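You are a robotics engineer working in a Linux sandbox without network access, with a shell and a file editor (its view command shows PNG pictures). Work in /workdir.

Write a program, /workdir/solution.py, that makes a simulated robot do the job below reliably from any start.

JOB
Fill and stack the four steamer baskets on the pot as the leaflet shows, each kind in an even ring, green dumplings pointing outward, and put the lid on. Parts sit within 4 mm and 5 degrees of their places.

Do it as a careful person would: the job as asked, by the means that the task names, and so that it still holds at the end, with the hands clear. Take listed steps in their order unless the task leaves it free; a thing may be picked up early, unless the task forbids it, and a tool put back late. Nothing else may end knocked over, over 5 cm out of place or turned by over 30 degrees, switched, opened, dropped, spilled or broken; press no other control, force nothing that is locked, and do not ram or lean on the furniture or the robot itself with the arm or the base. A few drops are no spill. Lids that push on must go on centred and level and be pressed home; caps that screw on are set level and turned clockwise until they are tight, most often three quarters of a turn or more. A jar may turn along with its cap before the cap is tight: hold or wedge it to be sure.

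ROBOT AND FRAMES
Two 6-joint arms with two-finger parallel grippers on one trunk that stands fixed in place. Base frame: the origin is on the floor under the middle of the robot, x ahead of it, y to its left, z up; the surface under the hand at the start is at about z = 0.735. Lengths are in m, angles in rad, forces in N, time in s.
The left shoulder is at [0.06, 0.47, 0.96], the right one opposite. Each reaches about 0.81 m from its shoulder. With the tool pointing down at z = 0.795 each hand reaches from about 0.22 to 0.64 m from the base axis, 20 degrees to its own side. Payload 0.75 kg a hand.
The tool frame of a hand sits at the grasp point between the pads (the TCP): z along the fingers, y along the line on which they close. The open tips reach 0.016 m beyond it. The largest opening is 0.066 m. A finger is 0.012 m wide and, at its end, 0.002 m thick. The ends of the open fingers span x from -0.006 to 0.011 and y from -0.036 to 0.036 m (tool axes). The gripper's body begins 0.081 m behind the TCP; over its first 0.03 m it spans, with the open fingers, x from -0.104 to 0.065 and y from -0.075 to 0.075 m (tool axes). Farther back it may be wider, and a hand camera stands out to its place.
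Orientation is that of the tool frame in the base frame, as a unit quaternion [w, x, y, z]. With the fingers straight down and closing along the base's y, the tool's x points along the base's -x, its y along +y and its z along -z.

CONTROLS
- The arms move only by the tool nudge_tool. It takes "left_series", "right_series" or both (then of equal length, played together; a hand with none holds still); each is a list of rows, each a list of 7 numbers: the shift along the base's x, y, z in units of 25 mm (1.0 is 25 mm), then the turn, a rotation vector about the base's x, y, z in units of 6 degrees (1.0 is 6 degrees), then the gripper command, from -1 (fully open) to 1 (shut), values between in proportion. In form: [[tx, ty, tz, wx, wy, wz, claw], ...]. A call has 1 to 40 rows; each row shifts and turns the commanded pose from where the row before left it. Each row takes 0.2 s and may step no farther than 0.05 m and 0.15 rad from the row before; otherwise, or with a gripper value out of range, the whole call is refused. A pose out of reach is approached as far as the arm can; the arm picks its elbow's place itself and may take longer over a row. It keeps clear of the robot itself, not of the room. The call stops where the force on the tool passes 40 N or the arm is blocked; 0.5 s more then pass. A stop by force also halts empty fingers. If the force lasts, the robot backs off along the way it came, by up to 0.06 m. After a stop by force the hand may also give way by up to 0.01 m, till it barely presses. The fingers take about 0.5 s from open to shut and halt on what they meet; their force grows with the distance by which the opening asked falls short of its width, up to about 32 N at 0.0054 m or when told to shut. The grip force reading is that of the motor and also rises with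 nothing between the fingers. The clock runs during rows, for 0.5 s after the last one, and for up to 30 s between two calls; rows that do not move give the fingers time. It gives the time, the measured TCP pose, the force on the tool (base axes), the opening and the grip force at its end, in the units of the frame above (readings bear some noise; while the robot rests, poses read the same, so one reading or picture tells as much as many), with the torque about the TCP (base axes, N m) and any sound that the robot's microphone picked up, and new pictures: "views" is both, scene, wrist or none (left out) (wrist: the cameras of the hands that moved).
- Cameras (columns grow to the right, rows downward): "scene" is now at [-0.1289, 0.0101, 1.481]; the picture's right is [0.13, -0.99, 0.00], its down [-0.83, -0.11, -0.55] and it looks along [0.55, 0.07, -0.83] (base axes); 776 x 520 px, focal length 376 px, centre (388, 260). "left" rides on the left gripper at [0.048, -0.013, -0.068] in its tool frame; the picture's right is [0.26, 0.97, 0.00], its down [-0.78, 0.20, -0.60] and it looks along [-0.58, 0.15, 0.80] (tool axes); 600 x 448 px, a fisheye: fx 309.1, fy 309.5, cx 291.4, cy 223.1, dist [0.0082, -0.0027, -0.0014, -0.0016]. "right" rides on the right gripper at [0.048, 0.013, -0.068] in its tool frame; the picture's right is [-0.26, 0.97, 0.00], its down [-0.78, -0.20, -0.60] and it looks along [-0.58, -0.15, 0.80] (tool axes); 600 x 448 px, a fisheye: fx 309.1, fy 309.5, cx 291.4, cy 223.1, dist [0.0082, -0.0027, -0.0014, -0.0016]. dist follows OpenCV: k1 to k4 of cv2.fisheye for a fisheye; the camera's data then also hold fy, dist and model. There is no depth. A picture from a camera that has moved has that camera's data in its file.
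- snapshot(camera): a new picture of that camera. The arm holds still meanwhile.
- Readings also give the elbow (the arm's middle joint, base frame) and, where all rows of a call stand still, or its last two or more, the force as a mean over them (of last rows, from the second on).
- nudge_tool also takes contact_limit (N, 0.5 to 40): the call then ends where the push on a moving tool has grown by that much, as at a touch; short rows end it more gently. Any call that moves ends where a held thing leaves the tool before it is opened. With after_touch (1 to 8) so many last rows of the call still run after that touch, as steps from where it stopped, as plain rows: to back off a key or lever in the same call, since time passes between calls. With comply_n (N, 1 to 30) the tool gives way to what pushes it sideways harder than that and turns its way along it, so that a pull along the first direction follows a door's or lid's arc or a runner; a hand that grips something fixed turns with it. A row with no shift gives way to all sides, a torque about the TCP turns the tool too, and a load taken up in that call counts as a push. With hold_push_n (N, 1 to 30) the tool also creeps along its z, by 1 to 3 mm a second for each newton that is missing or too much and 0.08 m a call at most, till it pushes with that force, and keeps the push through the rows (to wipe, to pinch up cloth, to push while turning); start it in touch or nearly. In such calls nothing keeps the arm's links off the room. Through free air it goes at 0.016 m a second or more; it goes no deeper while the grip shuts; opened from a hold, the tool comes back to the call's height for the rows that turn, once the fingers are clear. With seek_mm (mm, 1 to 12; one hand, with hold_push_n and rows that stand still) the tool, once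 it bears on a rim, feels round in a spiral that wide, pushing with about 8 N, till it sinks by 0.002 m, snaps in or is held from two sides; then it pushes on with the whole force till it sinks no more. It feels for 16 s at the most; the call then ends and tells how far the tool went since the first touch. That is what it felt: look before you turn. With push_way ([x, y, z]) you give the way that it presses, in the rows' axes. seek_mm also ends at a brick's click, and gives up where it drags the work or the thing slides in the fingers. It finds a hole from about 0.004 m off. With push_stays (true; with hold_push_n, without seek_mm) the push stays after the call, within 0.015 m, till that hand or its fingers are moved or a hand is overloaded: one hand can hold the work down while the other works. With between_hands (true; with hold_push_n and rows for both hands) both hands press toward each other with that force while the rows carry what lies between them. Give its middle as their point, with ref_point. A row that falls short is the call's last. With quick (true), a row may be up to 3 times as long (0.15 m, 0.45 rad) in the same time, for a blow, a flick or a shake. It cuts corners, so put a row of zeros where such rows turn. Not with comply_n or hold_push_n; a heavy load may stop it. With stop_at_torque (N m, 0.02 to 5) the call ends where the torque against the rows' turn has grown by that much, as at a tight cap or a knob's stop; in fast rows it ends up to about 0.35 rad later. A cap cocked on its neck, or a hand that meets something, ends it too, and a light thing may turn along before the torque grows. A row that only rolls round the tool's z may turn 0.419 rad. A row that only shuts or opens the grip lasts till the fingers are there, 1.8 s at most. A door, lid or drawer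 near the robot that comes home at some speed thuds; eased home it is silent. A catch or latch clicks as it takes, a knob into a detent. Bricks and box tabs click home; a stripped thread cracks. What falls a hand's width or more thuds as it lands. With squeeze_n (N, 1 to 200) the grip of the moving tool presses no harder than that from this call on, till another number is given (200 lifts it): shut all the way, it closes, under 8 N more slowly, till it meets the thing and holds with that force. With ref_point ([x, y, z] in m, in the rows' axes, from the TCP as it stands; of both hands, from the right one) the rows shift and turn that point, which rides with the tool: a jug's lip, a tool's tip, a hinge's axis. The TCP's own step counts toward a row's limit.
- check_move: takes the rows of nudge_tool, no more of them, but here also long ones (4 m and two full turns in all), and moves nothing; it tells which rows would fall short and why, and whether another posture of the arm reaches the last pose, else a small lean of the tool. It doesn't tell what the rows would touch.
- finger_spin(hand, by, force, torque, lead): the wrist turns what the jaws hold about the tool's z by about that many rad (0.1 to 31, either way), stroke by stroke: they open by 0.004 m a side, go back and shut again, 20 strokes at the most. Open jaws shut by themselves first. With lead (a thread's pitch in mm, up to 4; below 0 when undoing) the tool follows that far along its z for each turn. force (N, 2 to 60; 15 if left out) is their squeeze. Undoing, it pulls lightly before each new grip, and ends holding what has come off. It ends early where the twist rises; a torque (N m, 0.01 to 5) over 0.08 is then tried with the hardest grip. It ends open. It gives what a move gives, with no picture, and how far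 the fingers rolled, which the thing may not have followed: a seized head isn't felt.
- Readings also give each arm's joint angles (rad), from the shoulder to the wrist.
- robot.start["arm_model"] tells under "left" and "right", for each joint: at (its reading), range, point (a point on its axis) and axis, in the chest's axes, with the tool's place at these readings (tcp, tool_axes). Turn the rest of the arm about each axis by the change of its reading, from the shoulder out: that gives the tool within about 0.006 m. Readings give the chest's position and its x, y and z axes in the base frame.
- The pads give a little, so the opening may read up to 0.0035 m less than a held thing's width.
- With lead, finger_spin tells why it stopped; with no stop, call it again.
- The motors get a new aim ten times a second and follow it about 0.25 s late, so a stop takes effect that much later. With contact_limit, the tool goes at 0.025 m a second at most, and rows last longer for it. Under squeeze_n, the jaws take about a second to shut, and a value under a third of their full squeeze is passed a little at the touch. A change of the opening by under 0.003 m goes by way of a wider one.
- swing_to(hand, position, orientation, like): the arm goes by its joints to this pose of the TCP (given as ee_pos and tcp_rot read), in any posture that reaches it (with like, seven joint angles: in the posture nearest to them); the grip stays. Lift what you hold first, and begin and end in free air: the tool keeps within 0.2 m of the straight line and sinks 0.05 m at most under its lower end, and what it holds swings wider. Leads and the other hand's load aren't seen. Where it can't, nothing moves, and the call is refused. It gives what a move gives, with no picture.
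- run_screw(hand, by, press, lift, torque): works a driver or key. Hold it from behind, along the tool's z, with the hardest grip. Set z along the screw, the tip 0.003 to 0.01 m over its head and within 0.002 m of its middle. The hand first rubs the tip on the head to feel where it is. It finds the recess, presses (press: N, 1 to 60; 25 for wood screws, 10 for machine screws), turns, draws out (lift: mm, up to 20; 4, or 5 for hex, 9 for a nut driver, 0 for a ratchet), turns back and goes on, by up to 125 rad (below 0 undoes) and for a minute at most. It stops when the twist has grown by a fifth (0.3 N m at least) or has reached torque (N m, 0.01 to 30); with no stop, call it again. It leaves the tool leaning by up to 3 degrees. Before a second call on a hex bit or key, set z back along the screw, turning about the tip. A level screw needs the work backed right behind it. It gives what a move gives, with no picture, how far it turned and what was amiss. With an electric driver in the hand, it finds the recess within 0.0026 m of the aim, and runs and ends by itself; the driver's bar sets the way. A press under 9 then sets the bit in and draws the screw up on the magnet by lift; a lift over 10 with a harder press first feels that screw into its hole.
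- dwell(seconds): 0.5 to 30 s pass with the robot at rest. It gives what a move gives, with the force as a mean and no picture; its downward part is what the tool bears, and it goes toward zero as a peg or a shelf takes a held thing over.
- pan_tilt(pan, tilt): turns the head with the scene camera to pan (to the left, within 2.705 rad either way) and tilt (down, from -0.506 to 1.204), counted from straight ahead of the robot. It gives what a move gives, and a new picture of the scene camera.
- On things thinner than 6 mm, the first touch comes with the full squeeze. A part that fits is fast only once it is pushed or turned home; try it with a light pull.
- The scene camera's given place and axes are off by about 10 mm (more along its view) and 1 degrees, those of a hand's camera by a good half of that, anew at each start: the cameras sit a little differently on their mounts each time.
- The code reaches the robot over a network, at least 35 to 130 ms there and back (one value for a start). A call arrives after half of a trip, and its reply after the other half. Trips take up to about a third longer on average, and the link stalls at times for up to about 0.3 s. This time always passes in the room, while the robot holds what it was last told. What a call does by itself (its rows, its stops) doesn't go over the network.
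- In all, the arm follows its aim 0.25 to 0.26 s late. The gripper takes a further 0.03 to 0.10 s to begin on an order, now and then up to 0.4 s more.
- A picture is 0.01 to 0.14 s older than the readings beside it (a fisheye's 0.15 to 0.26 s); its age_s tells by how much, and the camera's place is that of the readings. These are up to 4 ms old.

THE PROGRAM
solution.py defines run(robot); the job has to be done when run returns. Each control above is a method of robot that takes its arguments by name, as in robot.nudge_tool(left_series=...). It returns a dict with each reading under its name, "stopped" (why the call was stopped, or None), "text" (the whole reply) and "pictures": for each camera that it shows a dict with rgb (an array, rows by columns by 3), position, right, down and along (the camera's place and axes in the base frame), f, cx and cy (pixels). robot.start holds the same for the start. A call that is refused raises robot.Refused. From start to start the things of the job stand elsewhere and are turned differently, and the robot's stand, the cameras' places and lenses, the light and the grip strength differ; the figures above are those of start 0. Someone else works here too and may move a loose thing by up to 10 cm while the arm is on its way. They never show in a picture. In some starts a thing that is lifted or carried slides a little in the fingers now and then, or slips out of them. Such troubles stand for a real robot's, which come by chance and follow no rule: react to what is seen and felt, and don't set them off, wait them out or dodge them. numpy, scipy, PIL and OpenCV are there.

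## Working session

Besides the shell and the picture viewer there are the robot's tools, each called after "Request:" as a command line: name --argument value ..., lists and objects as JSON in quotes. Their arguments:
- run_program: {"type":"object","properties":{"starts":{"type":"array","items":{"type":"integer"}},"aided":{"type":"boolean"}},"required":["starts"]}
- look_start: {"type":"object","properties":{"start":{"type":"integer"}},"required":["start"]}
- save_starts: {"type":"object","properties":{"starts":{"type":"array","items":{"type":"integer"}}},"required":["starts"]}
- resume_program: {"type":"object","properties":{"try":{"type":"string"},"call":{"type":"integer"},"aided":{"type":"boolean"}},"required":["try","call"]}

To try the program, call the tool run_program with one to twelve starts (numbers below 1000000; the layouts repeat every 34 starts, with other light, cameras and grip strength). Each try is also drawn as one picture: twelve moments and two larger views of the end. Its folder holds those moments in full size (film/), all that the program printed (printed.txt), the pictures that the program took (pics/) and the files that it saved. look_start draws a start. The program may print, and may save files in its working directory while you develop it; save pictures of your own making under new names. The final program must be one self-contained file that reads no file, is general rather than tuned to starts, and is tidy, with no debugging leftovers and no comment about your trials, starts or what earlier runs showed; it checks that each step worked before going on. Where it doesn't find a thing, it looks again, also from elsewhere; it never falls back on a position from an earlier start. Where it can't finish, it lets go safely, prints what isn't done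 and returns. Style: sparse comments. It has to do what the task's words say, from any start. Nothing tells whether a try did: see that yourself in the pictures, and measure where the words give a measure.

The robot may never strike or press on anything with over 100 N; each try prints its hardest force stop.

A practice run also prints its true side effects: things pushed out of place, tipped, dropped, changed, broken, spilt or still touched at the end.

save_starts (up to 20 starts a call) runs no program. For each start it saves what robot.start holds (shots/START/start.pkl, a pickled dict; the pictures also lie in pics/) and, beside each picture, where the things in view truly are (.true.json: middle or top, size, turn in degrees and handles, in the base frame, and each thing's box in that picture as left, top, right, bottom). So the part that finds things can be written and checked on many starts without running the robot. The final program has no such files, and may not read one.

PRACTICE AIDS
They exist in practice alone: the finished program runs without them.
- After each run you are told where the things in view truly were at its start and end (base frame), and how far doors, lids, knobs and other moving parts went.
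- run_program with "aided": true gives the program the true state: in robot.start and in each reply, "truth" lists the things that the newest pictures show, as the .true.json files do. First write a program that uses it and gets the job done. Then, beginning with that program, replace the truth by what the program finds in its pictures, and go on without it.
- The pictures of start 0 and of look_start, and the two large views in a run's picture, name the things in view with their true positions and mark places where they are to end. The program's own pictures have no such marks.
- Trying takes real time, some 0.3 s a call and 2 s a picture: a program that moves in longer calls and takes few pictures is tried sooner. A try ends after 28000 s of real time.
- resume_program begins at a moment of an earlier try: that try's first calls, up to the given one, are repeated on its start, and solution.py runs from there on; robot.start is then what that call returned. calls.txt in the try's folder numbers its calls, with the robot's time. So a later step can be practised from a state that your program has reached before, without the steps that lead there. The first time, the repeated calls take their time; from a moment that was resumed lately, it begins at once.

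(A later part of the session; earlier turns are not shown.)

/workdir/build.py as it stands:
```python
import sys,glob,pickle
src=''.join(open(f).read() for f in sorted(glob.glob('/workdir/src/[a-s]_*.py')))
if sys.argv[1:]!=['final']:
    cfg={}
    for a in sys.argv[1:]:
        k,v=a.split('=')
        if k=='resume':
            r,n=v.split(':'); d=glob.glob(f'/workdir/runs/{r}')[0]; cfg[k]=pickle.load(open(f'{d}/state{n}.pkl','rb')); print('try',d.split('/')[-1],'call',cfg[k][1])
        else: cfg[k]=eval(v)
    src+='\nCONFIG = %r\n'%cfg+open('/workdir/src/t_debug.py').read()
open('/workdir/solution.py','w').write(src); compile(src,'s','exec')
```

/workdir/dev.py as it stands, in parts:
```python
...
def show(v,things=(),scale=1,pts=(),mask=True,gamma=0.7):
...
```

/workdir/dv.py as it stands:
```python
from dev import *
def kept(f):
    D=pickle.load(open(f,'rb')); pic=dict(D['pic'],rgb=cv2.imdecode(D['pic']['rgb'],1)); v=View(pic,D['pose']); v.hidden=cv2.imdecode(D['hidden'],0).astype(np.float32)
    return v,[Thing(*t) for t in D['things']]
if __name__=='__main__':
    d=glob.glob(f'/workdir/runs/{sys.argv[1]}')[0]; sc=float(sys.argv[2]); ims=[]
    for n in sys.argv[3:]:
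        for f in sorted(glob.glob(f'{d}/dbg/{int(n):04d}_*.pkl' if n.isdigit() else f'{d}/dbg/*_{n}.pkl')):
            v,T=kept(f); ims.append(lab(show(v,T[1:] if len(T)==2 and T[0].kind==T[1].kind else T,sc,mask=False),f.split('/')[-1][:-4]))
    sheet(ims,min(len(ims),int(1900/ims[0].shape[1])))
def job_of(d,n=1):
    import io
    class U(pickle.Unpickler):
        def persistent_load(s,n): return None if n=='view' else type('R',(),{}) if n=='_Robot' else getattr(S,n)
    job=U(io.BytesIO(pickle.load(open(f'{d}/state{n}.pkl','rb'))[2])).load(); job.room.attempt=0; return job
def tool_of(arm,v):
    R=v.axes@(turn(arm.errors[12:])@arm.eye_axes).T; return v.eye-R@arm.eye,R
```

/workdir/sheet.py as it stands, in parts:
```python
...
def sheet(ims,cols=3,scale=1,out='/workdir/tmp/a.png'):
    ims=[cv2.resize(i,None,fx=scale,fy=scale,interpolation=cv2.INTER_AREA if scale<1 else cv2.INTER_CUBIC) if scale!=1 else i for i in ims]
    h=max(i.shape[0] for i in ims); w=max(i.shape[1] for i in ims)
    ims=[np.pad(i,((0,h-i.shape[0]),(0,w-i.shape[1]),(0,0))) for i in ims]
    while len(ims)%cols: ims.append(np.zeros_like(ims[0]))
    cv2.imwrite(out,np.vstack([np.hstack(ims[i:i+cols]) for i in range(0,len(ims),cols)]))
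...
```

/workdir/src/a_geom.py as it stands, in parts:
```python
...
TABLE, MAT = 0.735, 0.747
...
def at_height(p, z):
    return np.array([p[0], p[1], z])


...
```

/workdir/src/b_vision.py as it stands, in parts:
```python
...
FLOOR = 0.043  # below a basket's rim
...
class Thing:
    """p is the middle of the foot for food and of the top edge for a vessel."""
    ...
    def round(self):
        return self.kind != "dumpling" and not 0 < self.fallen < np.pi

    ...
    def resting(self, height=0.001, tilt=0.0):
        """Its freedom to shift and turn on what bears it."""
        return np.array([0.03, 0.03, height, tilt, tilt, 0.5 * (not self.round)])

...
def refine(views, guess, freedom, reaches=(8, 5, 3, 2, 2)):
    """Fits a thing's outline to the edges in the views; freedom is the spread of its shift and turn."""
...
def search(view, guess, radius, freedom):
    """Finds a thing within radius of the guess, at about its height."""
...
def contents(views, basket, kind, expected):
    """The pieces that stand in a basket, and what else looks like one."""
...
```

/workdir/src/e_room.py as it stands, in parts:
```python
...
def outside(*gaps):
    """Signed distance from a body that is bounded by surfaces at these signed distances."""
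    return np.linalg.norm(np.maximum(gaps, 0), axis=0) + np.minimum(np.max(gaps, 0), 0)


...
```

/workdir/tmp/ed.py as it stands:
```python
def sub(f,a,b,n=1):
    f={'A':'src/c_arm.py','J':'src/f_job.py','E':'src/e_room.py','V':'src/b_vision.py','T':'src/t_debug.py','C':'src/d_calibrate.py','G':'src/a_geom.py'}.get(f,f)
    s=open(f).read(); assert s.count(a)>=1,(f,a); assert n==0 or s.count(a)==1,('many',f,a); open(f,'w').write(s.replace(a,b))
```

```bash
cd /workdir; nproc; python3 - <<'E'
import sys; sys.path.insert(0,'tmp')
from ed import sub
sub('E','WALLS = (-0.335, 1.055)',"DECK_FRONT, DECK_TOP = 0.168, 0.837  # of the plate that carries the arms\nWALLS = (-0.335, 1.055)")
sub('E',"gaps = [z - MAT + 0.008]","gaps = [z - MAT + 0.008, outside(x - DECK_FRONT, z - DECK_TOP)]")
E
cat dev.py | head -20; sed -n 90,145p src/t_debug.py; ls -d runs/043*; ls runs/043_start0/dbg | head -30; grep -n "inspect" -A6 runs/043_start0/trace.txt | sed -n 1,50p
```

```text
2
import pickle,sys,types,glob,time
import numpy as np, cv2
from sheet import sheet,lab
np.set_printoptions(precision=4, suppress=True, linewidth=200)
_src=''.join(open(f).read() for f in sorted(glob.glob('/workdir/src/[a-s]_*.py')))
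S=types.ModuleType('S'); sys.modules['S']=S; exec(compile(_src,'S','exec'),S.__dict__)
globals().update({k:v for k,v in S.__dict__.items() if not k.startswith('__')})
STARTS=(0,4,9,16,20,24,27)
def load(s,run='010'):
    D=pickle.load(open(f'/workdir/runs/{run}_start{s}/log.pkl','rb')); r=types.SimpleNamespace(start=D['start'])
    return {a:S.Arm(r,a) for a in ('left','right')},[l for l in D['log'] if 'pic' in l]
def show(v,things=(),scale=1,pts=(),mask=True,gamma=0.7):
    im=(255*(v.rgb[:,:,::-1]/255.)**gamma).astype(np.uint8)
    if mask: im[v.hidden>0.5,0]=120
    im=cv2.resize(im,None,fx=scale,fy=scale,interpolation=cv2.INTER_CUBIC)
    for i,P in enumerate([v.project(t.outline(v.eye,True)[0]) for t in things]+list(pts)):
        c=[(255,0,255),(255,255,0),(0,0,255),(0,255,0)][i%4]
        for p in P:
            if np.all(np.abs(p)<3000): cv2.circle(im,(int(round(((p[0]+.5)*scale-.5)*4)),int(round(((p[1]+.5)*scale-.5)*4))),3,c,-1,cv2.LINE_AA,2)
    return im
        if name == 'check_hold': h = a[0].held; _T['held'] = _T.get('hold' + a[0].side, h); _say('  -> %s rot[%s]' % (_f(h.p * 1000), _f(np.degrees(rotvec(h.R @ _T['held'].R.T)))) + ' was ' + _f(_T['held'].p * 1000))
        if name == 'examine': _say('  -> ' + _d(a[0]))
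        if name == 'find_handles': _say('  -> ' + _d(self.pot) + ' %.2f' % handle_angle(_T['last'], self.pot)[1])
        if name == 'take': _T['held'] = a[0].held; _T['hold' + a[0].side] = a[0].held; _say('  -> width %.1f force %.1f' % (a[0].width * 1000, _T['reply'][a[0].side + '_grip_force']))
        if name == 'inspect':
            sl = self.slots(a[0]); _keep(_T['last'], self.filling + [self.stack[-1]], 'inspect')
            _say('  -> ' + ' | '.join('%s %.1f' % (_f((p.p - s.p) * 1000), np.degrees(wrap(p.yaw - s.yaw, np.pi))) for p in self.filling for s in [min(sl, key=lambda s: apart(s.p, p.p))]))
        if name == 'note_food': _keep(a[0][0], r, 'food'); _say('  -> ' + ' '.join('%s%d' % (k, sum(p.kind == k for p in r)) for k in FOOD))
        return r
    setattr(cls, name, w)
for _n in 'survey examine stand_up note_food look_down_on check_hold take let_go pick put_down inspect place pick_vessel put_vessel move_vessel drag_pot recover find_handles'.split():
    if hasattr(Job, _n): _wrap(Job, _n)
_move = Arm.move
_lead = Arm.lead
def _ld(self, *a):
    try: _lead(self, *a)
    finally: _T.setdefault('zs', []).append(self.p[2])
Arm.lead = _ld
def _mv(self, *poses, **k):
    c = _T['calls']; _T['zs'] = []
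    try: return _move(self, *poses, **k)
    finally: _say('mv %s n%d to %s err[%s] rot%.1f F[%s] w%.1f q4,5,6[%s] calls%d %s' % (self.side[0], len(poses), _f(poses[-1][0] * 1000), _f((self.p - poses[-1][0]) * 1000), np.degrees(np.linalg.norm(rotvec(self.R @ poses[-1][1].T))), ' '.join('%.0f' % x for x in self.force), self.width * 1000, _f(self.q[3:]), _T['calls'] - c, _f((np.array(_T['zs']) - poses[-1][0][2]) * 1000) if len(_T['zs']) > 3 else ''))
Arm.move = _mv
_ms = Arm.mean_squeeze
def _msq(self, *a):
    r = _ms(self, *a); _say('sq ask %.2f w %.1f f %.1f z %.1f' % (self.opening * 1000, self.width * 1000, r, self.p[2] * 1000)); return r
Arm.mean_squeeze = _msq
def _state(job):
    import io
    class P(pickle.Pickler):
        def persistent_id(s, o): return o.__name__ if isinstance(o, type) and o.__name__ in ('Job', 'Arm', 'Head', 'Room', 'Thing', 'Field', '_Robot') else 'view' if isinstance(o, View) else None
    b = io.BytesIO(); P(b).dump(job); return b.getvalue()
def run(robot):
    robot = _Robot(robot); cfg = CONFIG; first = 0
    if cfg.get('resume'):
        class U(pickle.Unpickler):
            def persistent_load(s, n): return None if n == 'view' else globals()[n]
        import io
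        first, _T['calls'], blob = cfg['resume']; job = U(io.BytesIO(blob)).load()
        job.room.attempt = 0; job.standing = getattr(job, 'standing', [])
        job.robot = job.left.robot = job.right.robot = job.head.robot = robot
        if cfg.get('rest'):
            for a in (job.left, job.right): a.read(robot.start); a.opening = a.width; a.slack *= 0
    else: job = Job(robot)
    steps = list(job.steps())
    if cfg.get('exp'): return experiment(job)
    try:
        for done, (name, step) in enumerate(steps):
            if done < first: continue
            if done >= cfg.get('until', 99): break
            _say('==== %d %s' % (done, name)); pickle.dump((done, _T['calls'], _state(job)), open('state%d.pkl' % done, 'wb'))
            step()
        else: print('DONE', round(_T['t']))
        pickle.dump((done, _T['calls'], _state(job)), open('state%d.pkl' % done, 'wb')) if done == cfg.get('until') else job.withdraw()
    except Exception as e:
        _say(traceback.format_exc()); print('FAILED at', name, repr(e))
runs/043_start10
runs/043_start14
runs/043_start16
runs/043_start18
runs/043_start20
runs/043_start22
runs/043_start24
runs/043_start26
runs/043_start30
runs/043_start32
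runs/043_start5
runs/043_start7ls: cannot access 'runs/043_start0/dbg': No such file or directory
grep: runs/043_start0/trace.txt: No such file or directory
```

```bash
cd /workdir; cat > tmp/gh.py <<'E'
import sys; sys.path.insert(0,'.')
from dv import *
for run in sys.argv[1:]:
    fs=sorted(glob.glob(f'/workdir/runs/{run}/dbg/*_inspect.pkl'))
    K=[kept(f) for f in fs]; out=[]; t0=time.time()
    for i,(v,T) in enumerate(K):
        kind=next((t[0].kind for _,t in K[i:] if len(t)>1),None)
        if kind is None: continue
        found,doubt=contents([v],T[-1],kind,T[:-1])
        out.append('%s%d/%d%s'%(kind[0],len(found),len(T)-1,'+%d@%s'%(len(doubt),fs[i].split('/')[-1][:4]) if doubt else ''))
    print(run,' '.join(out),round((time.time()-t0)/len(K),1),flush=True)
E
(timeout 200 python3 tmp/gh.py 043_start14 043_start16 043_start18 043_start20 043_start32 > tmp/gh1.txt &
timeout 200 python3 tmp/gh.py 043_start22 043_start24 043_start30 043_start7 > tmp/gh2.txt; wait); cat tmp/gh1.txt tmp/gh2.txt
```

```text
043_start14 b0/0 b1/1 b2/2 b3/3 c0/0 c1/1 c2/2 c3/3 c4/4 d0/0 d1/1 d2/2 d3/3 d4/4 p0/0 p1/1 p2/2 p3/3 p4/4 0.1
043_start16 b0/0 b1/1 b2/2 b3/3 c0/0 c1/1 c2/2 c2/2 c3/3 c4/4 d0/0 d1/1 d2/2 d3/3 d4/4 d4/4 d4/4 p0/0 p1/1 p2/2 p3/3 p4/4 0.1
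043_start18 b0/0 b1/1 b2/2 b3/3 c0/0 c1/1 c2/2 c3/3 c4/4 d0/0 d1/1 d2/2 d3/3 d4/4 p0/0 p1/1 p2/2 p3/3 p4/4 0.1
043_start20 b0/0 b1/1 b2/2 b3/3 c0/0 c1/1 c1/1 c2/2 c3/3 c4/4 d0/0 d1/1 d2/2 d3/3 d4/4 p0/0 p1/1 p2/2 p2/2 p2/2 p2/2 p3/3 p4/4 0.1
043_start32 b0/0 b1/1 b2/2 b3/3 c0/0 c1/1 c2/2 c3/3 c4/4 d0/0 d0/0 d1/1 d2/2 d3/3 d4/4 p0/0 p1/1 p2/2 p3/3 p4/4 0.1
043_start22 b0/0 b1/1 b2/2 b3/3 c0/0 c1/1 c1/1 c1/1 c2/2 c3/3 c4/4 d0/0 d1/1 d2/2 d3/3 d4/4 p0/0 p1/1 p1/1 p2/2 p3/3 p4/4 0.1
043_start24 b0/0 b1/1 b2/2 b3/3 c0/0 c1/1 c2/2 c3/3 c3/4+1@0981 d0/0 d1/1 d2/2 d3/3 d4/4 p0/0 p1/1 p1/1 p2/2 p3/3 p4/4 0.1
043_start30 b0/0 b1/1 b2/2 b3/3 c0/0 c1/1 c2/2 c3/3 c4/4 d0/0 d1/1 d2/2 d3/3 d4/4 p0/0 p1/1 p2/2 p3/3 p4/4 0.1
043_start7 b0/0 b1/1 b2/2 b3/3 c0/0 c1/1 c2/2 c3/3 c4/4 d0/0 d1/1 d2/2 d3/3 d4/4 p0/0 p1/1 p2/2 p3/3 p4/4 0.1
```

```bash
cd /workdir; cat > tmp/g2.py <<'E'
import sys; sys.path.insert(0,'.')
from dv import *
v,T=kept(glob.glob('/workdir/runs/043_start24/dbg/0981_inspect.pkl')[0])
found,doubt=contents([v],T[-1],'cone',T[:-1])
for p in T[:-1]:
    f=refine([v],p,p.resting(0.0007),(3,2,2)); print(p.p,f.thing.p,f.quality,f.seen,f.good)
    g=Thing('cone',at_height(p.p,T[-1].p[2]-FLOOR)); f=refine([v],search(v,g,0.008,g.resting(0.0007)).thing,g.resting(0.0007),(3,2,2)); print('   ',f.thing.p,f.quality,f.seen,f.good)
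print([ (p.p,p.fallen) for p in doubt])
sheet([show(v,T[:-1],2,mask=False),show(v,found+doubt,2,mask=False)],2)
E
python3 tmp/g2.py; cat sheet.py; sed -n 150,300p src/b_vision.py
```

```text
[0.4254 0.1901 0.875 ] [0.4255 0.19   0.8749] 0.8593683987855913 1.0 True
    [0.4254 0.1901 0.875 ] 0.8572926856577399 1.0 True
[0.3845 0.2315 0.8747] [0.3846 0.2314 0.8745] 0.8446211270987989 1.0 True
    [0.3845 0.2314 0.8747] 0.8000664427876472 1.0 True
[0.342  0.1906 0.875 ] [0.342  0.1906 0.875 ] 0.6882362410426142 1.0 True
    [0.342  0.1906 0.875 ] 0.6806527554988859 1.0 True
[0.3838 0.1491 0.8748] [0.3838 0.149  0.8747] 0.5485185123980044 1.0 False
    [0.3837 0.1491 0.8748] 0.5332951076328754 1.0 False
[(array([0.3841, 0.146 , 0.87  ]), 0)]
import sys,pickle,cv2,numpy as np
def sheet(ims,cols=3,scale=1,out='/workdir/tmp/a.png'):
    ims=[cv2.resize(i,None,fx=scale,fy=scale,interpolation=cv2.INTER_AREA if scale<1 else cv2.INTER_CUBIC) if scale!=1 else i for i in ims]
    h=max(i.shape[0] for i in ims); w=max(i.shape[1] for i in ims)
    ims=[np.pad(i,((0,h-i.shape[0]),(0,w-i.shape[1]),(0,0))) for i in ims]
    while len(ims)%cols: ims.append(np.zeros_like(ims[0]))
    cv2.imwrite(out,np.vstack([np.hstack(ims[i:i+cols]) for i in range(0,len(ims),cols)]))
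def lab(im,s):
    im=np.ascontiguousarray(im).copy(); cv2.putText(im,str(s),(5,22),0,0.7,(0,255,255),2); return im
if __name__=='__main__':
    import glob
    d=glob.glob(f'/workdir/runs/{sys.argv[1]}*')[0]
    L=pickle.load(open(d+'/log.pkl','rb')); ims=[]
    for a in sys.argv[3:]:
        for c,p in L[int(a)]['pictures'].items(): ims.append(lab(p['rgb'][:,:,::-1],a+c[0]))
    sheet(ims,3,float(sys.argv[2]))

class View:
    def __init__(self, picture, pose=None):
        self.rgb = picture["rgb"]
        self.eye, self.axes = pose or (np.array(picture["position"]), camera_axes(picture))
        self.focal = np.array([picture["f"], picture.get("fy", picture["f"])])
        self.centre = np.array([picture["cx"], picture["cy"]])
        self.fisheye = picture.get("dist")
        self.smooth = cv2.GaussianBlur(self.rgb.astype(np.float32), (0, 0), 0.8) + 10
        self.log = np.log(self.smooth)
        self.hidden = np.ones(self.rgb.shape[:2], np.float32)
        self.hidden[3:-3, 3:-3] = 0
        if self.fisheye is not None:
            v, u = np.indices(self.hidden.shape)
            self.hidden[np.hypot(u - self.centre[0], v - self.centre[1]) > 1.05 * self.focal[0]] = 1

    def project(self, points):
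        q = (points - self.eye) @ self.axes
        if self.fisheye is None:
            return self.centre + self.focal * q[..., :2] / np.maximum(q[..., 2:], 1e-3)
        angle = np.arctan2(np.hypot(q[..., 0], q[..., 1]), q[..., 2])
        angle = angle * np.polyval(np.r_[self.fisheye[::-1], 1], np.minimum(angle ** 2, 2))
        return self.centre + self.focal * unit(q[..., :2]) * angle[..., None]

    def hide(self, corners, margin=3):
        """Marks the picture of a convex body as hidden."""
        share = np.linspace(0, 1, 7)[:, None, None, None]
        pixels = self.project((corners[:, None] * share + corners * (1 - share)).reshape(-1, 3))
        hull = cv2.convexHull(np.clip(pixels, -2000, 2000).round().astype(np.int32))
        cv2.fillConvexPoly(self.hidden, hull, 1)
        cv2.polylines(self.hidden, [hull], True, 1, 2 * margin)

    def sees(self, points):
        return sample(self.hidden, self.project(points)) < 0.1

    def normals(self, points, tangents, outward, finest=0.0008):
        """Pixels of an outline, a step along its normal at each, and how many steps a shift of the point makes."""
        uv = self.project(points)
        slope = np.stack([self.project(points + step) - uv for step in 1e-5 * np.eye(3)], -1) / 1e-5
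        normal = unit(np.einsum("nij,nj->ni", slope, tangents))[:, ::-1] * [1, -1]
        gain = np.einsum("ni,nij->nj", normal, slope)
        sign = np.sign((gain * outward).sum(1))[:, None]
        step = np.maximum(1, finest * np.linalg.norm(gain, axis=1, keepdims=True))
        return uv, normal * sign * step, gain * sign / step

    def edges(self, uv, normal, colours, reach):
        """Offset in steps and weight of the best edge along each normal."""
        steps = np.arange(-reach - 1, reach + 1.1, 0.5)
        line = uv[:, None] + normal[:, None] * steps[:, None]
        profile = sample(self.smooth, line)
        profile = profile / profile.mean(1, keepdims=True) @ np.array(colours).T
        fall = (profile[:, :-2] - profile[:, 2:]).max(2)
        steps, rows = steps[1:-1], np.arange(len(uv))
        peak = (fall >= np.roll(fall, 1, 1)) & (fall >= np.roll(fall, -1, 1))
        merit = (np.minimum(fall, 0.15) + 0.2 * fall) * np.exp(-0.5 * (steps / reach) ** 2) * peak
        best = merit[:, 1:-1].argmax(1) + 1
        a, b, c = (fall[rows, best + k] for k in (-1, 0, 1))
        offset = steps[best] + 0.25 * np.clip((a - c) / np.minimum(a - 2 * b + c, -1e-6), -1, 1)
        visible = sample(self.hidden, np.stack([uv, uv + normal * offset[:, None]], 1)).max(1) < 0.1
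        return offset, np.clip((b - 0.01) / 0.05, 0, 1) * peak[rows, best] * visible, visible

    def contrast(self, things, shifts, gap):
        """How well the outline of each thing meets edges after each shift."""
        log = cv2.GaussianBlur(self.log, (0, 0), gap * 0.7)
        scores = []
        for thing in things:
            points, tangents, outward = (part[::2] for part in thing.outline(self.eye))
            normal = self.normals(points, tangents, outward, 0)[1] * gap
            uv = self.project(points + shifts[:, None])
            fall = ((sample(log, uv - normal) - sample(log, uv + normal)) @ np.array(thing.colours).T).max(2)
            seen = 1 - sample(self.hidden, uv)
            scores.append((np.tanh(fall / 0.2) * seen).sum(1) / np.maximum(seen.sum(1), 0.6 * len(points)))
        return np.array(scores)


@dataclass
class Fit:
    thing: Thing
    quality: float  # share of the visible outline that lies on an edge
    seen: float  # visible share of the outline
    spread: np.ndarray  # covariance of the shift and the turn

    @property
    def good(self):
        return self.quality > 0.55 and self.seen > 0.3


def refine(views, guess, freedom, reaches=(8, 5, 3, 2, 2)):
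    """Fits a thing's outline to the edges in the views; freedom is the spread of its shift and turn."""
    freedom = np.diag(freedom) if np.ndim(freedom) == 1 else freedom
    x = np.zeros(freedom.shape[1])
    thing = guess
    for reach in reaches:
        parts = []
        for view in views:
            points, tangents, outward = thing.outline(view.eye, reach <= 3)
            uv, normal, gain = view.normals(points, tangents, outward)
            parts.append((np.c_[gain, np.cross(points - thing.p, gain)] @ freedom,
                          *view.edges(uv, normal, thing.colours, reach)))
        J, offset, strength, visible = (np.concatenate(part) for part in zip(*parts))
        step = np.zeros(len(x))
        for scale in (1, 0.7, 0.5, 0.5, 0.5):
            weight = 0.5 * strength / (1 + ((offset - J @ step) / (scale * reach)) ** 2) ** 2
            H = (J.T * weight) @ J + np.eye(len(x))
            step = np.linalg.solve(H, (J.T * weight) @ offset - x)
        x = x + step
        change = freedom @ x
        thing = replace(guess, p=guess.p + change[:3], R=turn(change[3:]) @ guess.R)
    hits = (strength * (np.abs(offset - J @ step) < 1.3)).sum()
    return Fit(thing, hits / max(visible.sum(), 1), visible.sum() * len(views) / len(visible),
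               freedom @ np.linalg.inv(H) @ freedom.T)


def search(view, guess, radius, freedom):
    """Finds a thing within radius of the guess, at about its height."""
    scale = view.focal[0] / np.linalg.norm(guess.p - view.eye)
    pitch = max(0.002, 2.0 / scale, radius / 25)
    ticks = np.arange(-radius, radius + pitch / 2, pitch)
    shifts = np.array([(x, y, 0) for x in ticks for y in ticks if np.hypot(x, y) <= radius])
    yaws = np.arange(1 if guess.round else 16 if guess.fallen else 8) * np.pi / 8
    turned = [replace(guess, R=level(yaw) @ guess.R) for yaw in yaws]
    scores = view.contrast(turned, shifts, np.clip(0.8 * pitch * scale, 1.5, 4))
    scores -= 0.1 * np.linalg.norm(shifts, axis=1) / radius
    fits = []
    for _ in range(3):
        k, best = np.unravel_index(scores.argmax(), scores.shape)
        fits.append(refine([view], replace(turned[k], p=guess.p + shifts[best]), freedom))
        if fits[-1].quality > 0.8 and fits[-1].good:
            break
        scores[:, np.linalg.norm(shifts - shifts[best], axis=1) < 3 * pitch] = -1
    return max(fits, key=lambda fit: fit.quality * min(fit.seen, 0.6))


def posture(views, piece, z):
    """The best fit of a piece about here to views from several sides, standing or toppled on a support at height z."""
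    def judged(guess):
        thing = refine(views, replace(guess, p=at_height(guess.p, z)), guess.resting(0.0002), (10, 7, 5, 3, 2)).thing
        fits = [refine([view], thing, [0.001, 0.001, 0.0005, 0, 0, 0], (3, 2)) for view in views]
        seen = [fit.seen + 0.01 for fit in fits]
        return Fit(thing, np.average([fit.quality for fit in fits], 0, seen), np.mean(seen), None)

    fits = []
    for fallen in [0] + FOOD[piece.kind].falls:
        guess = Thing(piece.kind, at_height(piece.p, z), fallen=fallen)
        fit = max((judged(search(view, guess, 0.018, guess.resting(0.0004)).thing) for view in views), key=lambda f: f.quality)
        fits.append(fit)
        if not fit.thing.round:
            fits += [judged(replace(fit.thing, R=level(yaw) @ fit.thing.R)) for yaw in np.arange(1, 10) * np.pi / 5]
    return max(fits, key=lambda fit: fit.quality - 0.04 * bool(fit.thing.fallen))
```

View /workdir/tmp/a.png

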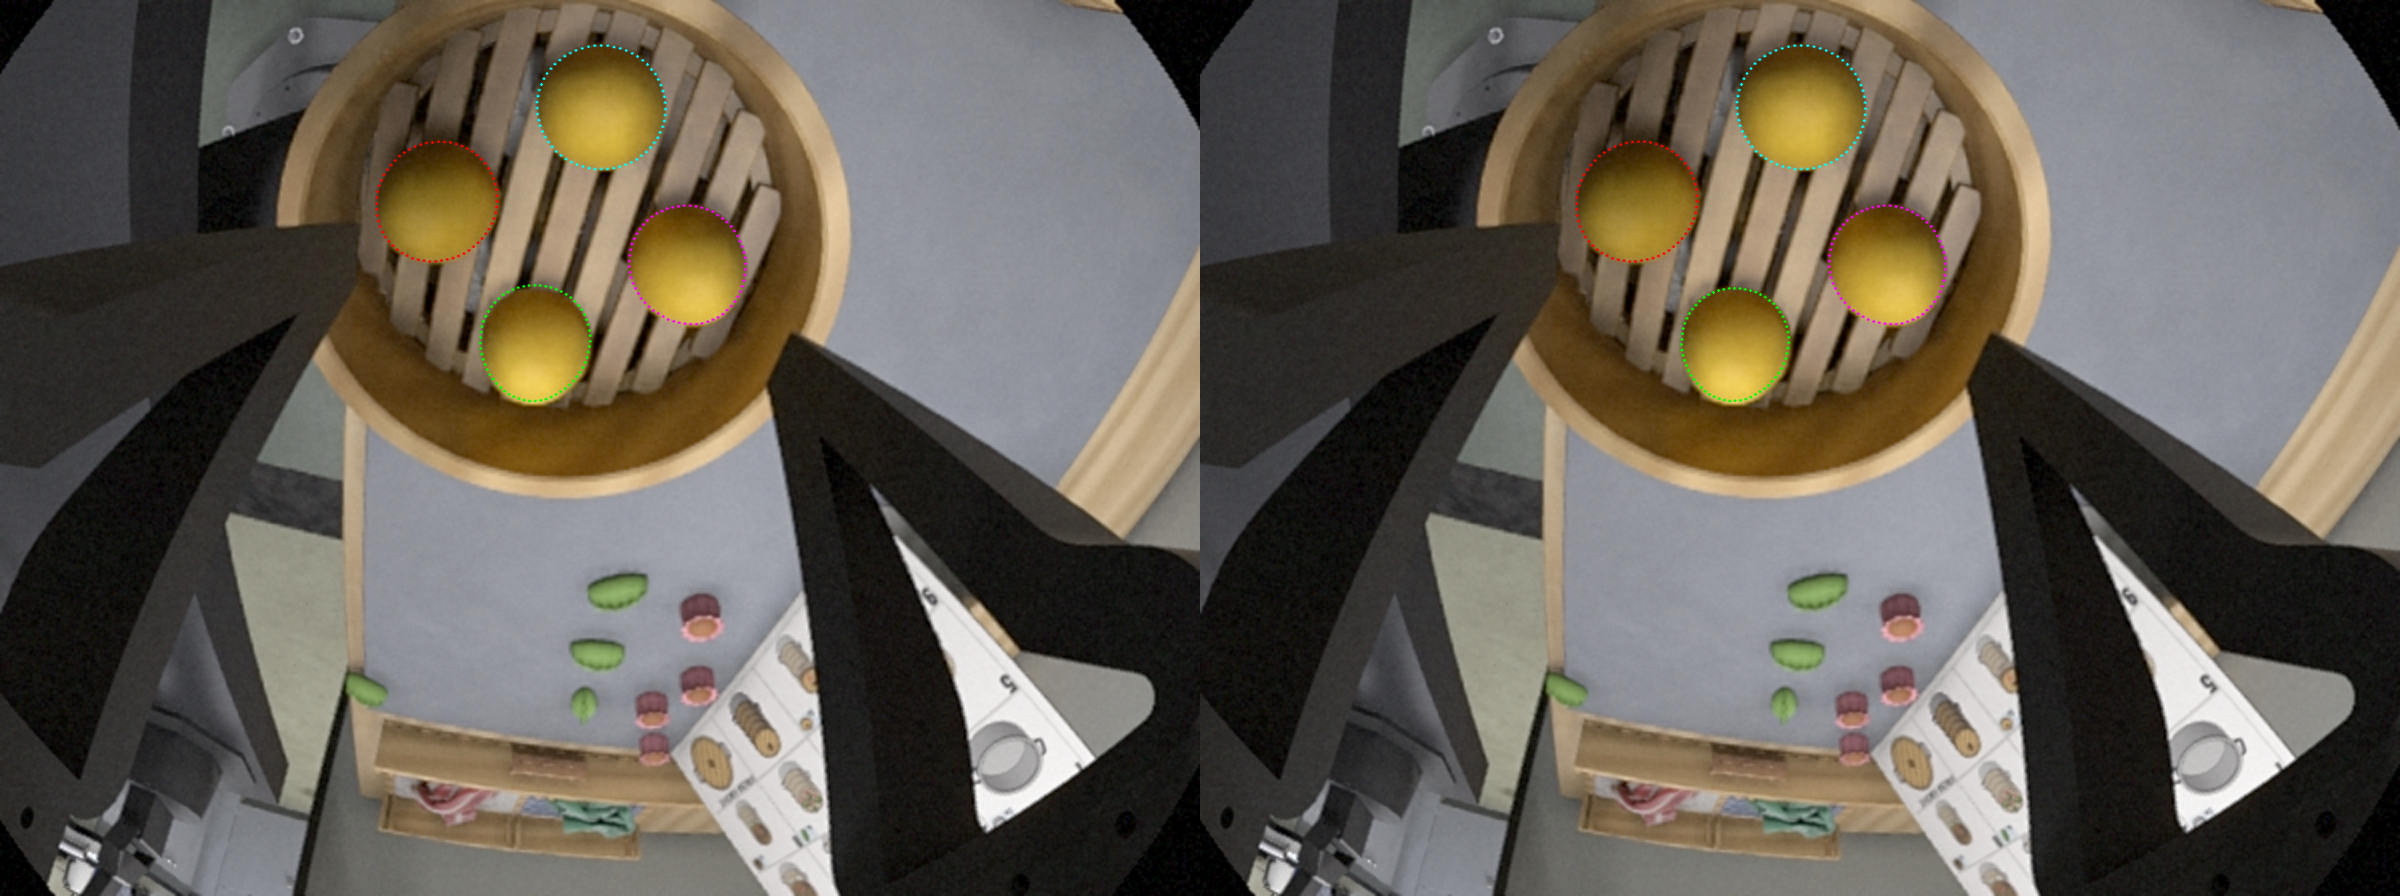

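```bash
cd /workdir; python3 build.py resume=043_start10:3 until=4 rest=1; for d in runs/043_*; do echo $d $(tail -1 $d/calls.txt | cut -c1-60); done; sed -n 195,203p runs/043_start10/calls.txt | cut -c1-120
```

```text
try 043_start10 call 118
runs/043_start10 366 675.2 s snapshot
runs/043_start14 1255 2023.0 s nudge_tool
runs/043_start16 1486 2375.2 s nudge_tool
runs/043_start18 1686 2524.5 s nudge_tool
runs/043_start20 1994 2985.8 s nudge_tool
runs/043_start22 2174 3206.4 s nudge_tool
runs/043_start24 1366 2103.0 s nudge_tool
runs/043_start26 1293 2121.5 s nudge_tool
runs/043_start30 1198 1865.1 s nudge_tool
runs/043_start32 1386 2168.8 s nudge_tool
runs/043_start5 391 701.9 s snapshot
runs/043_start7 1451 2187.0 s nudge_tool
195 355.4 s nudge_tool
196 356.3 s nudge_tool
197 357.3 s nudge_tool
198 358.3 s nudge_tool
199 359.3 s nudge_tool
200 360.7 s nudge_tool
201 362.7 s nudge_tool
202 363.9 s nudge_tool
203 364.0 s snapshot
```

Request:
resume_program --try "043_start10" --call 200 --aided true

```text
start 10: the program ran to its end; ended at 1165 s after 383 calls; force stops 0; side effects: none; picture: runs/046_start10/film.png
truly, at the start (base frame, m): steamer pot middle [0.542, 0.075, 0.784], turned -90.0 degrees; bamboo steamer basket middle [0.378, 0.437, 0.774], turned -90.0 degrees; frozen white bun middle [0.34, -0.085, 0.763], turned 0.0 degrees; frozen white bun middle [0.314, -0.159, 0.763], turned 96.0 degrees; frozen white bun middle [0.295, -0.258, 0.763], turned -96.0 degrees; bamboo steamer basket middle [0.378, 0.257, 0.774], turned -53.0 degrees; frozen yellow corn cone middle [0.446, -0.069, 0.764], turned -108.0 degrees; frozen yellow corn cone middle [0.42, -0.165, 0.764], turned -2.0 degrees; frozen yellow corn cone middle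 [0.42, -0.245, 0.764], turned -9.0 degrees; frozen yellow corn cone middle [0.42, -0.325, 0.764], turned -3.0 degrees; bamboo steamer basket middle [0.556, 0.437, 0.774], turned -16.0 degrees; frozen green dumpling middle [0.527, -0.102, 0.761], turned -88.0 degrees; frozen green dumpling middle [0.5, -0.165, 0.761], turned 6.0 degrees; frozen green dumpling middle [0.511, -0.26, 0.761], turned 129.0 degrees; frozen green dumpling middle [0.601, -0.323, 0.761], turned -63.0 degrees; bamboo steamer basket middle [0.556, 0.257, 0.774], turned 21.0 degrees
truly, at the end (base frame, m): steamer pot middle [0.379, 0.237, 0.784], turned -93.0 degrees; bamboo steamer basket middle [0.378, 0.437, 0.774], turned -90.0 degrees; frozen white bun middle [0.362, 0.273, 0.843], turned -137.0 degrees; frozen white bun middle [0.419, 0.236, 0.843], turned -32.0 degrees; frozen white bun middle [0.358, 0.206, 0.843], turned 2.0 degrees; bamboo steamer basket middle [0.38, 0.238, 0.842], turned -100.0 degrees; frozen yellow corn cone middle [0.446, -0.069, 0.764], turned -108.0 degrees; frozen yellow corn cone middle [0.42, -0.165, 0.764], turned -2.0 degrees; frozen yellow corn cone middle [0.42, -0.245, 0.764], turned -9.0 degrees; frozen yellow corn cone middle [0.42, -0.325, 0.764], turned -3.0 degrees; bamboo steamer basket middle [0.556, 0.437, 0.774], turned -16.0 degrees; frozen green dumpling middle [0.527, -0.102, 0.761], turned -88.0 degrees; frozen green dumpling middle [0.5, -0.165, 0.761], turned 6.0 degrees; frozen green dumpling middle [0.511, -0.26, 0.761], turned 129.0 degrees; frozen green dumpling middle [0.601, -0.323, 0.761], turned -63.0 degrees; bamboo steamer basket middle [0.555, 0.258, 0.774], turned 22.0 degrees
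add_piece: the left hand missed the bun
add_piece: the left hand missed the bun
add_piece: the left hand missed the bun
add_piece: the bun has left the left hand
add_piece: the left hand missed the bun
add_piece: the bun has left the left hand
add_piece: the bun has left the left hand
add_piece: the right arm was stopped in row 3 (right hand): the held thing left the tool; the commanded pose is now the measured one
add_piece: the bun isn't where it was
```

```bash
cd /workdir; grep -v -e ' fit v' -e ' mv ' -e ' sq ' runs/046_start10/trace.txt | cut -c1-170 | head -230
```

```text
     0 c118 ==== 3 the buns
     0 c118 inspect bun
     0 c118   look_down_on basket(370.1 229.8 870.8 y-92.0 t0.4) [24]
   363 c120     -> basket(368.2 227.6 870.8 y-92.3 t0.4)
   363 c120   look_down_on basket(368.2 227.6 870.8 y-92.3 t0.4) [12]
   367 c122     -> basket(368.3 227.7 870.6 y-92.3 t0.2)
   367 c122   posture bun(339.4 187.0 827.5 y-135.9 t0.0 FALLEN143) q0.91 0.3s
   367 c122   posture bun(412.5 256.8 827.5 y-151.4 t0.0 FALLEN143) q0.72 0.3s
   367 c122   posture bun(339.3 187.1 827.5 y-134.0 t0.0 FALLEN143) q0.93 0.3s
   367 c122   posture bun(412.5 256.9 827.5 y-147.5 t0.0 FALLEN143) q0.72 0.3s
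   367 c122   -> -8.3 -7.6 -0.0 -13.9 | 5.3 30.5 -0.1 30.6
   367 c122 pick l bun(339.4 187.0 827.5 y-135.9 t0.0 FALLEN143) True
   374 c126   take l bun(339.3 186.8 827.6 y-135.9 t0.0 FALLEN143)
   382 c128     EXC Mishap('the left hand missed the bun')
   382 c128   EXC Mishap('the left hand missed the bun')
   382 c128 recover 
   389 c132 inspect bun
   389 c132   look_down_on basket(368.3 227.7 870.6 y-92.3 t0.2) [24]
   392 c134     -> basket(369.9 229.3 870.5 y-92.3 t0.1)
   392 c134   look_down_on basket(369.9 229.3 870.5 y-92.3 t0.1) [12]
   397 c136     -> basket(369.7 229.9 870.6 y-92.3 t0.2)
   397 c136   posture bun(341.0 188.6 827.6 y-109.9 t0.0 FALLEN143) q0.97 0.2s
   397 c136   posture bun(414.0 258.7 827.6 y-146.2 t0.0 FALLEN143) q0.70 0.3s
   397 c136   posture bun(341.0 188.7 827.6 y-109.8 t0.0 FALLEN143) q0.97 0.3s
   397 c136   posture bun(414.0 258.7 827.6 y-145.6 t0.0 FALLEN143) q0.71 0.3s
   397 c136   -> -8.1 -8.2 0.0 12.1 | 5.3 30.2 -0.0 35.8
   397 c136 pick l bun(341.0 188.6 827.6 y-109.9 t0.0 FALLEN143) True
   406 c139   take l bun(340.7 188.1 827.6 y-109.9 t0.0 FALLEN143)
   413 c141     EXC Mishap('the left hand missed the bun')
   413 c141   EXC Mishap('the left hand missed the bun')
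   413 c141 recover 
   420 c145 inspect bun
   420 c145   look_down_on basket(369.7 229.9 870.6 y-92.3 t0.2) [24]
   424 c147     -> basket(370.3 230.0 870.6 y-92.3 t0.3)
   424 c147   look_down_on basket(370.3 230.0 870.6 y-92.3 t0.3) [12]
   428 c149     -> basket(370.2 230.5 870.6 y-92.3 t0.2)
   428 c149   posture bun(340.4 190.0 827.7 y-130.2 t0.0 FALLEN143) q0.99 0.3s
   428 c149   posture bun(415.1 259.5 827.6 y-156.8 t0.0 FALLEN143) q0.70 0.3s
   428 c149   posture bun(340.5 190.0 827.6 y-137.8 t0.0 FALLEN143) q0.99 0.3s
   428 c149   posture bun(415.0 259.5 827.6 y-157.0 t0.0 FALLEN143) q0.70 0.3s
   428 c149   -> -9.1 -7.4 0.1 -8.2 | 6.0 30.3 0.0 25.2
   428 c149 pick l bun(340.4 190.0 827.7 y-130.2 t0.0 FALLEN143) True
   439 c153   take l bun(340.6 189.1 827.6 y-130.2 t0.0 FALLEN143)
   446 c155     EXC Mishap('the left hand missed the bun')
   446 c155   EXC Mishap('the left hand missed the bun')
   446 c155 recover 
   453 c159 inspect bun
   453 c159   look_down_on basket(370.2 230.5 870.6 y-92.3 t0.2) [24]
   456 c161     -> basket(371.0 231.2 870.7 y-92.3 t0.3)
   456 c161   look_down_on basket(371.0 231.2 870.7 y-92.3 t0.3) [12]
   461 c163     -> basket(371.1 231.5 870.4 y-92.3 t0.3)
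   461 c163   posture bun(339.8 190.6 827.4 y-126.5 t0.0 FALLEN143) q0.85 0.3s
   461 c163   posture bun(415.7 259.7 827.4 y-152.4 t0.0 FALLEN143) q0.73 0.3s
   461 c163   posture bun(339.8 190.6 827.4 y-127.4 t0.0 FALLEN143) q0.84 0.3s
   461 c163   posture bun(415.7 259.7 827.4 y-152.3 t0.0 FALLEN143) q0.73 0.3s
   461 c163   -> -10.6 -7.8 -0.0 -4.5 | 5.7 29.5 -0.0 29.6
   461 c163 pick l bun(339.8 190.6 827.4 y-126.5 t0.0 FALLEN143) True
   470 c167   take l bun(339.6 190.6 827.3 y-126.5 t0.0 FALLEN143)
   476 c168     -> width 46.8 force 8.1
   481 c172   check_hold l v172
   481 c172     -> 1.5 0.0 33.4 rot[0.0 0.0 0.0] was 1.5 0.0 33.4
   481 c172   EXC Mishap('the bun has left the left hand')
   481 c172 recover 
   487 c176 inspect bun
   487 c176   look_down_on basket(371.1 231.5 870.4 y-92.3 t0.3) [24]
   490 c178     -> basket(372.8 233.2 870.5 y-92.3 t0.2)
   490 c178   look_down_on basket(372.8 233.2 870.5 y-92.3 t0.2) [12]
   496 c180     -> basket(372.6 233.3 870.6 y-92.3 t0.3)
   496 c180   posture bun(413.8 247.8 827.6 y170.7 t0.0 FALLEN143) q0.90 0.3s
   496 c180   posture bun(343.8 192.3 827.7 y-138.4 t0.0 FALLEN143) q0.94 0.3s
   496 c180   posture bun(343.7 192.2 827.6 y-130.0 t0.0 FALLEN143) q0.96 0.3s
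   496 c180   -> 2.2 15.9 -0.0 -7.3 | -8.1 -7.9 0.1 -16.4
   496 c180 pick l bun(413.8 247.8 827.6 y170.7 t0.0 FALLEN143) True
   513 c189   take l bun(414.0 247.6 827.8 y170.7 t0.0 FALLEN143)
   515 c190     -> width 44.6 force 8.7
   519 c193 put_down l
   526 c195   let_go l 0.060
   529 c197 inspect bun
   529 c197   look_down_on basket(372.6 233.3 870.6 y-92.3 t0.3) [24]
   533 c199     -> basket(373.9 233.0 870.5 y-92.3 t0.3)
   533 c199   look_down_on basket(373.9 233.0 870.5 y-92.3 t0.3) [12]
   537 c201     -> basket(374.2 232.8 870.4 y-92.3 t0.4)
   537 c201   posture bun(343.9 192.9 827.4 y-134.2 t0.0 FALLEN143) q0.91 0.3s
   537 c201   posture bun(344.2 192.9 827.4 y-144.5 t0.0 FALLEN143) q0.90 0.3s
   537 c201   -> -9.7 -6.9 0.0 -12.2
   537 c201 pick l bun(343.9 192.9 827.4 y-134.2 t0.0 FALLEN143) True
   544 c205   take l bun(344.0 192.3 827.5 y-134.2 t0.0 FALLEN143)
   552 c207     EXC Mishap('the left hand missed the bun')
   552 c207   EXC Mishap('the left hand missed the bun')
   552 c207 recover 
   559 c211 inspect bun
   559 c211   look_down_on basket(374.2 232.8 870.4 y-92.3 t0.4) [24]
   562 c213     -> basket(375.2 234.8 870.4 y-92.3 t0.2)
   562 c213   look_down_on basket(375.2 234.8 870.4 y-92.3 t0.2) [12]
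   567 c215     -> basket(374.8 235.2 870.7 y-92.3 t0.1)
   567 c215   posture bun(344.8 194.6 827.7 y-126.1 t0.0 FALLEN143) q0.93 0.2s
   567 c215   posture bun(344.8 194.6 827.7 y-120.2 t0.0 FALLEN143) q0.91 0.3s
   567 c215   -> -9.4 -7.5 0.1 -4.1
   567 c215 pick l bun(344.8 194.6 827.7 y-126.1 t0.0 FALLEN143) True
   577 c219   take l bun(344.6 193.5 827.6 y-126.1 t0.0 FALLEN143)
   583 c220     -> width 47.5 force 9.1
   588 c224   check_hold l v224
   588 c224     -> 1.2 0.0 32.6 rot[0.0 0.0 0.0] was 1.2 0.0 32.6
   588 c224   EXC Mishap('the bun has left the left hand')
   588 c224 recover 
   595 c228 inspect bun
   595 c228   look_down_on basket(374.8 235.2 870.7 y-92.3 t0.1) [24]
   598 c230     -> basket(376.5 236.3 870.9 y-100.1 t0.3)
   598 c230   look_down_on basket(376.5 236.3 870.9 y-100.1 t0.3) [12]
   602 c232     -> basket(375.4 237.5 870.5 y-100.1 t0.2)
   602 c232   posture bun(345.1 197.0 827.5 y-96.7 t0.0 FALLEN143) q0.96 0.2s
   602 c232   posture bun(344.9 197.2 827.5 y-104.2 t0.0 FALLEN143) q0.95 0.2s
   602 c232   -> -9.7 -7.4 0.0 25.3
   602 c232 pick l bun(345.1 197.0 827.5 y-96.7 t0.0 FALLEN143) True
   612 c236   take l bun(345.4 197.4 827.6 y-96.7 t0.0 FALLEN143)
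   618 c237     -> width 45.0 force 7.7
   622 c241   check_hold l v241
   622 c241     -> 1.8 0.0 33.1 rot[0.0 0.0 0.0] was 1.8 0.0 33.1
   622 c241   EXC Mishap('the bun has left the left hand')
   622 c241 recover 
   629 c245 inspect bun
   629 c245   look_down_on basket(375.4 237.5 870.5 y-100.1 t0.2) [24]
   632 c247     -> basket(378.3 239.7 870.6 y-100.4 t0.2)
   632 c247   look_down_on basket(378.3 239.7 870.6 y-100.4 t0.2) [12]
   636 c249     -> basket(378.3 240.1 870.5 y-100.4 t0.2)
   636 c249   posture bun(348.9 204.1 827.5 y-143.1 t0.0 FALLEN143) q0.95 0.2s
   636 c249   posture bun(348.9 204.1 827.5 y-143.4 t0.0 FALLEN143) q0.94 0.2s
   636 c249   -> -8.7 -2.9 0.0 -21.1
   636 c249 pick l bun(348.9 204.1 827.5 y-143.1 t0.0 FALLEN143) True
   642 c253   take l bun(349.1 204.6 827.4 y-143.1 t0.0 FALLEN143)
   645 c254     -> width 43.6 force 9.9
   649 c257 put_down l
   655 c259   let_go l 0.060
   658 c261 inspect bun
   658 c261   look_down_on basket(378.3 240.1 870.5 y-100.4 t0.2) [24]
   662 c263     -> basket(377.9 240.2 870.6 y-99.7 t0.4)
   662 c263   -> 
   662 c264 note_food [v264]
   662 c264   -> bun1 cone4 dumpling4 purse4
   662 c264 examine bun(295.4 -259.1 747.0 y0.0 t0.0)
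   682 c271   posture bun(295.4 -259.5 747.1 y0.0 t0.0) q0.91 0.4s
   682 c271   posture bun(295.2 -259.6 735.2 y-120.2 t0.0 FALLEN143) q0.81 0.4s
   682 c271   -> bun(295.4 -259.5 747.1 y0.0 t0.0)
   682 c271 pick r bun(295.4 -259.5 747.1 y0.0 t0.0) True
   690 c276   take r bun(296.0 -260.0 747.1 y-90.0 t0.0)
   692 c277     -> width 44.6 force 8.9
   696 c279   !! stopped in row 3 (right hand): the held thing left the tool; the commanded pose is now the measured one | 
   696 c279   EXC Mishap('the right arm was stopped in row 3 (right hand): the held thing left the tool; the commanded pose is now the measured one')
   696 c279 recover 
   710 c285 inspect bun
   710 c285   look_down_on basket(377.9 240.2 870.6 y-99.7 t0.4) [24]
   714 c287     -> basket(378.3 239.8 870.4 y-99.7 t0.1)
   714 c287   -> 
   714 c288 note_food [v288]
   714 c288   -> bun1 cone4 dumpling4 purse4
   714 c288 examine bun(274.5 -255.4 747.0 y0.0 t0.0)
   733 c295   posture bun(275.7 -255.4 746.9 y0.0 t0.0) q0.47 0.4s
   733 c295   posture bun(275.8 -256.5 734.8 y-20.9 t0.0 FALLEN143) q0.75 0.4s
   733 c295   -> bun(275.8 -256.5 734.8 y-20.9 t0.0 FALLEN143)
   733 c295 stand_up bun(275.8 -256.5 734.8 y-20.9 t0.0 FALLEN143)
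   733 c295   pick r bun(275.8 -256.5 734.8 y-20.9 t0.0 FALLEN143) True
   742 c300     take r bun(276.6 -256.8 734.4 y-20.9 t0.0 FALLEN143)
   744 c301       -> width 44.6 force 8.7
   748 c304   put_down r False
   754 c306     let_go r 0.061
   762 c309 inspect bun
   762 c309   look_down_on basket(378.3 239.8 870.4 y-99.7 t0.1) [24]
   763 c311     -> basket(378.2 239.9 870.6 y-99.6 t0.2)
   763 c311   -> 
   763 c312 note_food [v312]
   763 c312   -> bun2 cone4 dumpling4 purse4
   763 c312 examine bun(360.8 1.4 747.0 y0.0 t0.0)
   780 c318   posture bun(352.4 0.3 746.8 y-12.7 t0.0 FALLEN143) q0.73 0.5s
   780 c318   -> bun(352.4 0.3 746.8 y-12.7 t0.0 FALLEN143)
   780 c318 stand_up bun(352.4 0.3 746.8 y-12.7 t0.0 FALLEN143)
   780 c318   pick r bun(352.4 0.3 746.8 y-12.7 t0.0 FALLEN143) True
   790 c323     take r bun(352.0 1.2 746.9 y-12.7 t0.0 FALLEN143)
   792 c324       -> width 43.9 force 8.3
   796 c327   put_down r False
   800 c329     let_go r 0.060
   807 c332 inspect bun
   807 c332   look_down_on basket(378.2 239.9 870.6 y-99.6 t0.2) [24]
   808 c334     -> basket(377.8 239.8 870.4 y-99.6 t0.2)
   808 c334   -> 
   808 c335 note_food [v335]
   808 c335   -> bun2 cone4 dumpling4 purse4
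   808 c335 examine bun(345.3 -46.5 747.0 y0.0 t0.0)
   829 c342   posture bun(344.9 -47.2 747.0 y0.0 t0.0) q0.86 0.5s
   829 c342   -> bun(344.9 -47.2 747.0 y0.0 t0.0)
   829 c342 examine bun(368.7 36.7 747.0 y0.0 t0.0)
   852 c349   posture bun(361.5 36.9 747.2 y96.3 t0.0 FALLEN143) q0.91 0.4s
   852 c349   -> bun(361.5 36.9 747.2 y96.3 t0.0 FALLEN143)
   852 c349 stand_up bun(361.5 36.9 747.2 y96.3 t0.0 FALLEN143)
   857 c350   pick r bun(361.5 36.9 747.2 y96.3 t0.0 FALLEN143) True
   867 c355     take r bun(362.4 34.3 747.0 y96.3 t0.0 FALLEN143)
   870 c356       -> width 43.6 force 8.6
   874 c359   put_down r False
   879 c361     let_go r 0.060
   886 c364 inspect bun
   886 c364   look_down_on basket(377.8 239.8 870.4 y-99.6 t0.2) [24]
   890 c366     -> basket(378.1 239.7 870.5 y-99.7 t0.1)
   890 c366   -> 
   890 c367 note_food [v367]
   890 c367   -> bun3 cone4 dumpling4 purse4
   890 c367 examine bun(346.8 41.7 747.0 y0.0 t0.0)
   909 c374   posture bun(339.3 42.2 747.2 y145.0 t0.0 FALLEN143) q0.88 0.4s
   909 c374   -> bun(339.3 42.2 747.2 y145.0 t0.0 FALLEN143)
   909 c374 stand_up bun(339.3 42.2 747.2 y145.0 t0.0 FALLEN143)
   909 c374   pick l bun(339.3 42.2 747.2 y145.0 t0.0 FALLEN143)
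   921 c381     take l bun(341.7 40.3 747.8 y145.0 t0.0 FALLEN143)
   923 c382       -> width 43.6 force 8.5
   937 c387   let_go l 0.060
   941 c389 inspect bun
   941 c389   look_down_on basket(378.1 239.7 870.5 y-99.7 t0.1) [24]
   949 c391     -> basket(378.0 239.7 870.7 y-99.6 t0.4)
   949 c391   -> 
   949 c392 note_food [v392]
   949 c392   -> bun2 cone4 dumpling4 purse4
   949 c392 examine bun(342.8 48.7 747.0 y0.0 t0.0)
   964 c398   posture bun(341.8 49.8 747.3 y0.0 t0.0) q0.84 0.4s
   964 c398   -> bun(341.8 49.8 747.3 y0.0 t0.0)
   964 c398 pick l bun(345.2 -46.5 747.0 y0.0 t0.0)
   974 c406   take l bun(344.2 -44.8 747.5 y30.0 t0.0)
   976 c407     -> width 44.6 force 9.1
   981 c410 place bun
   985 c412   check_hold l v412
   985 c412     -> 3.0 0.4 21.4 rot[-0.0 -0.1 -0.0] was 2.5 0.0 22.7
   987 c413   let_go l 0.054
   990 c415 inspect bun
   990 c415   look_down_on basket(378.0 239.8 870.5 y-99.6 t0.4) [24]
```

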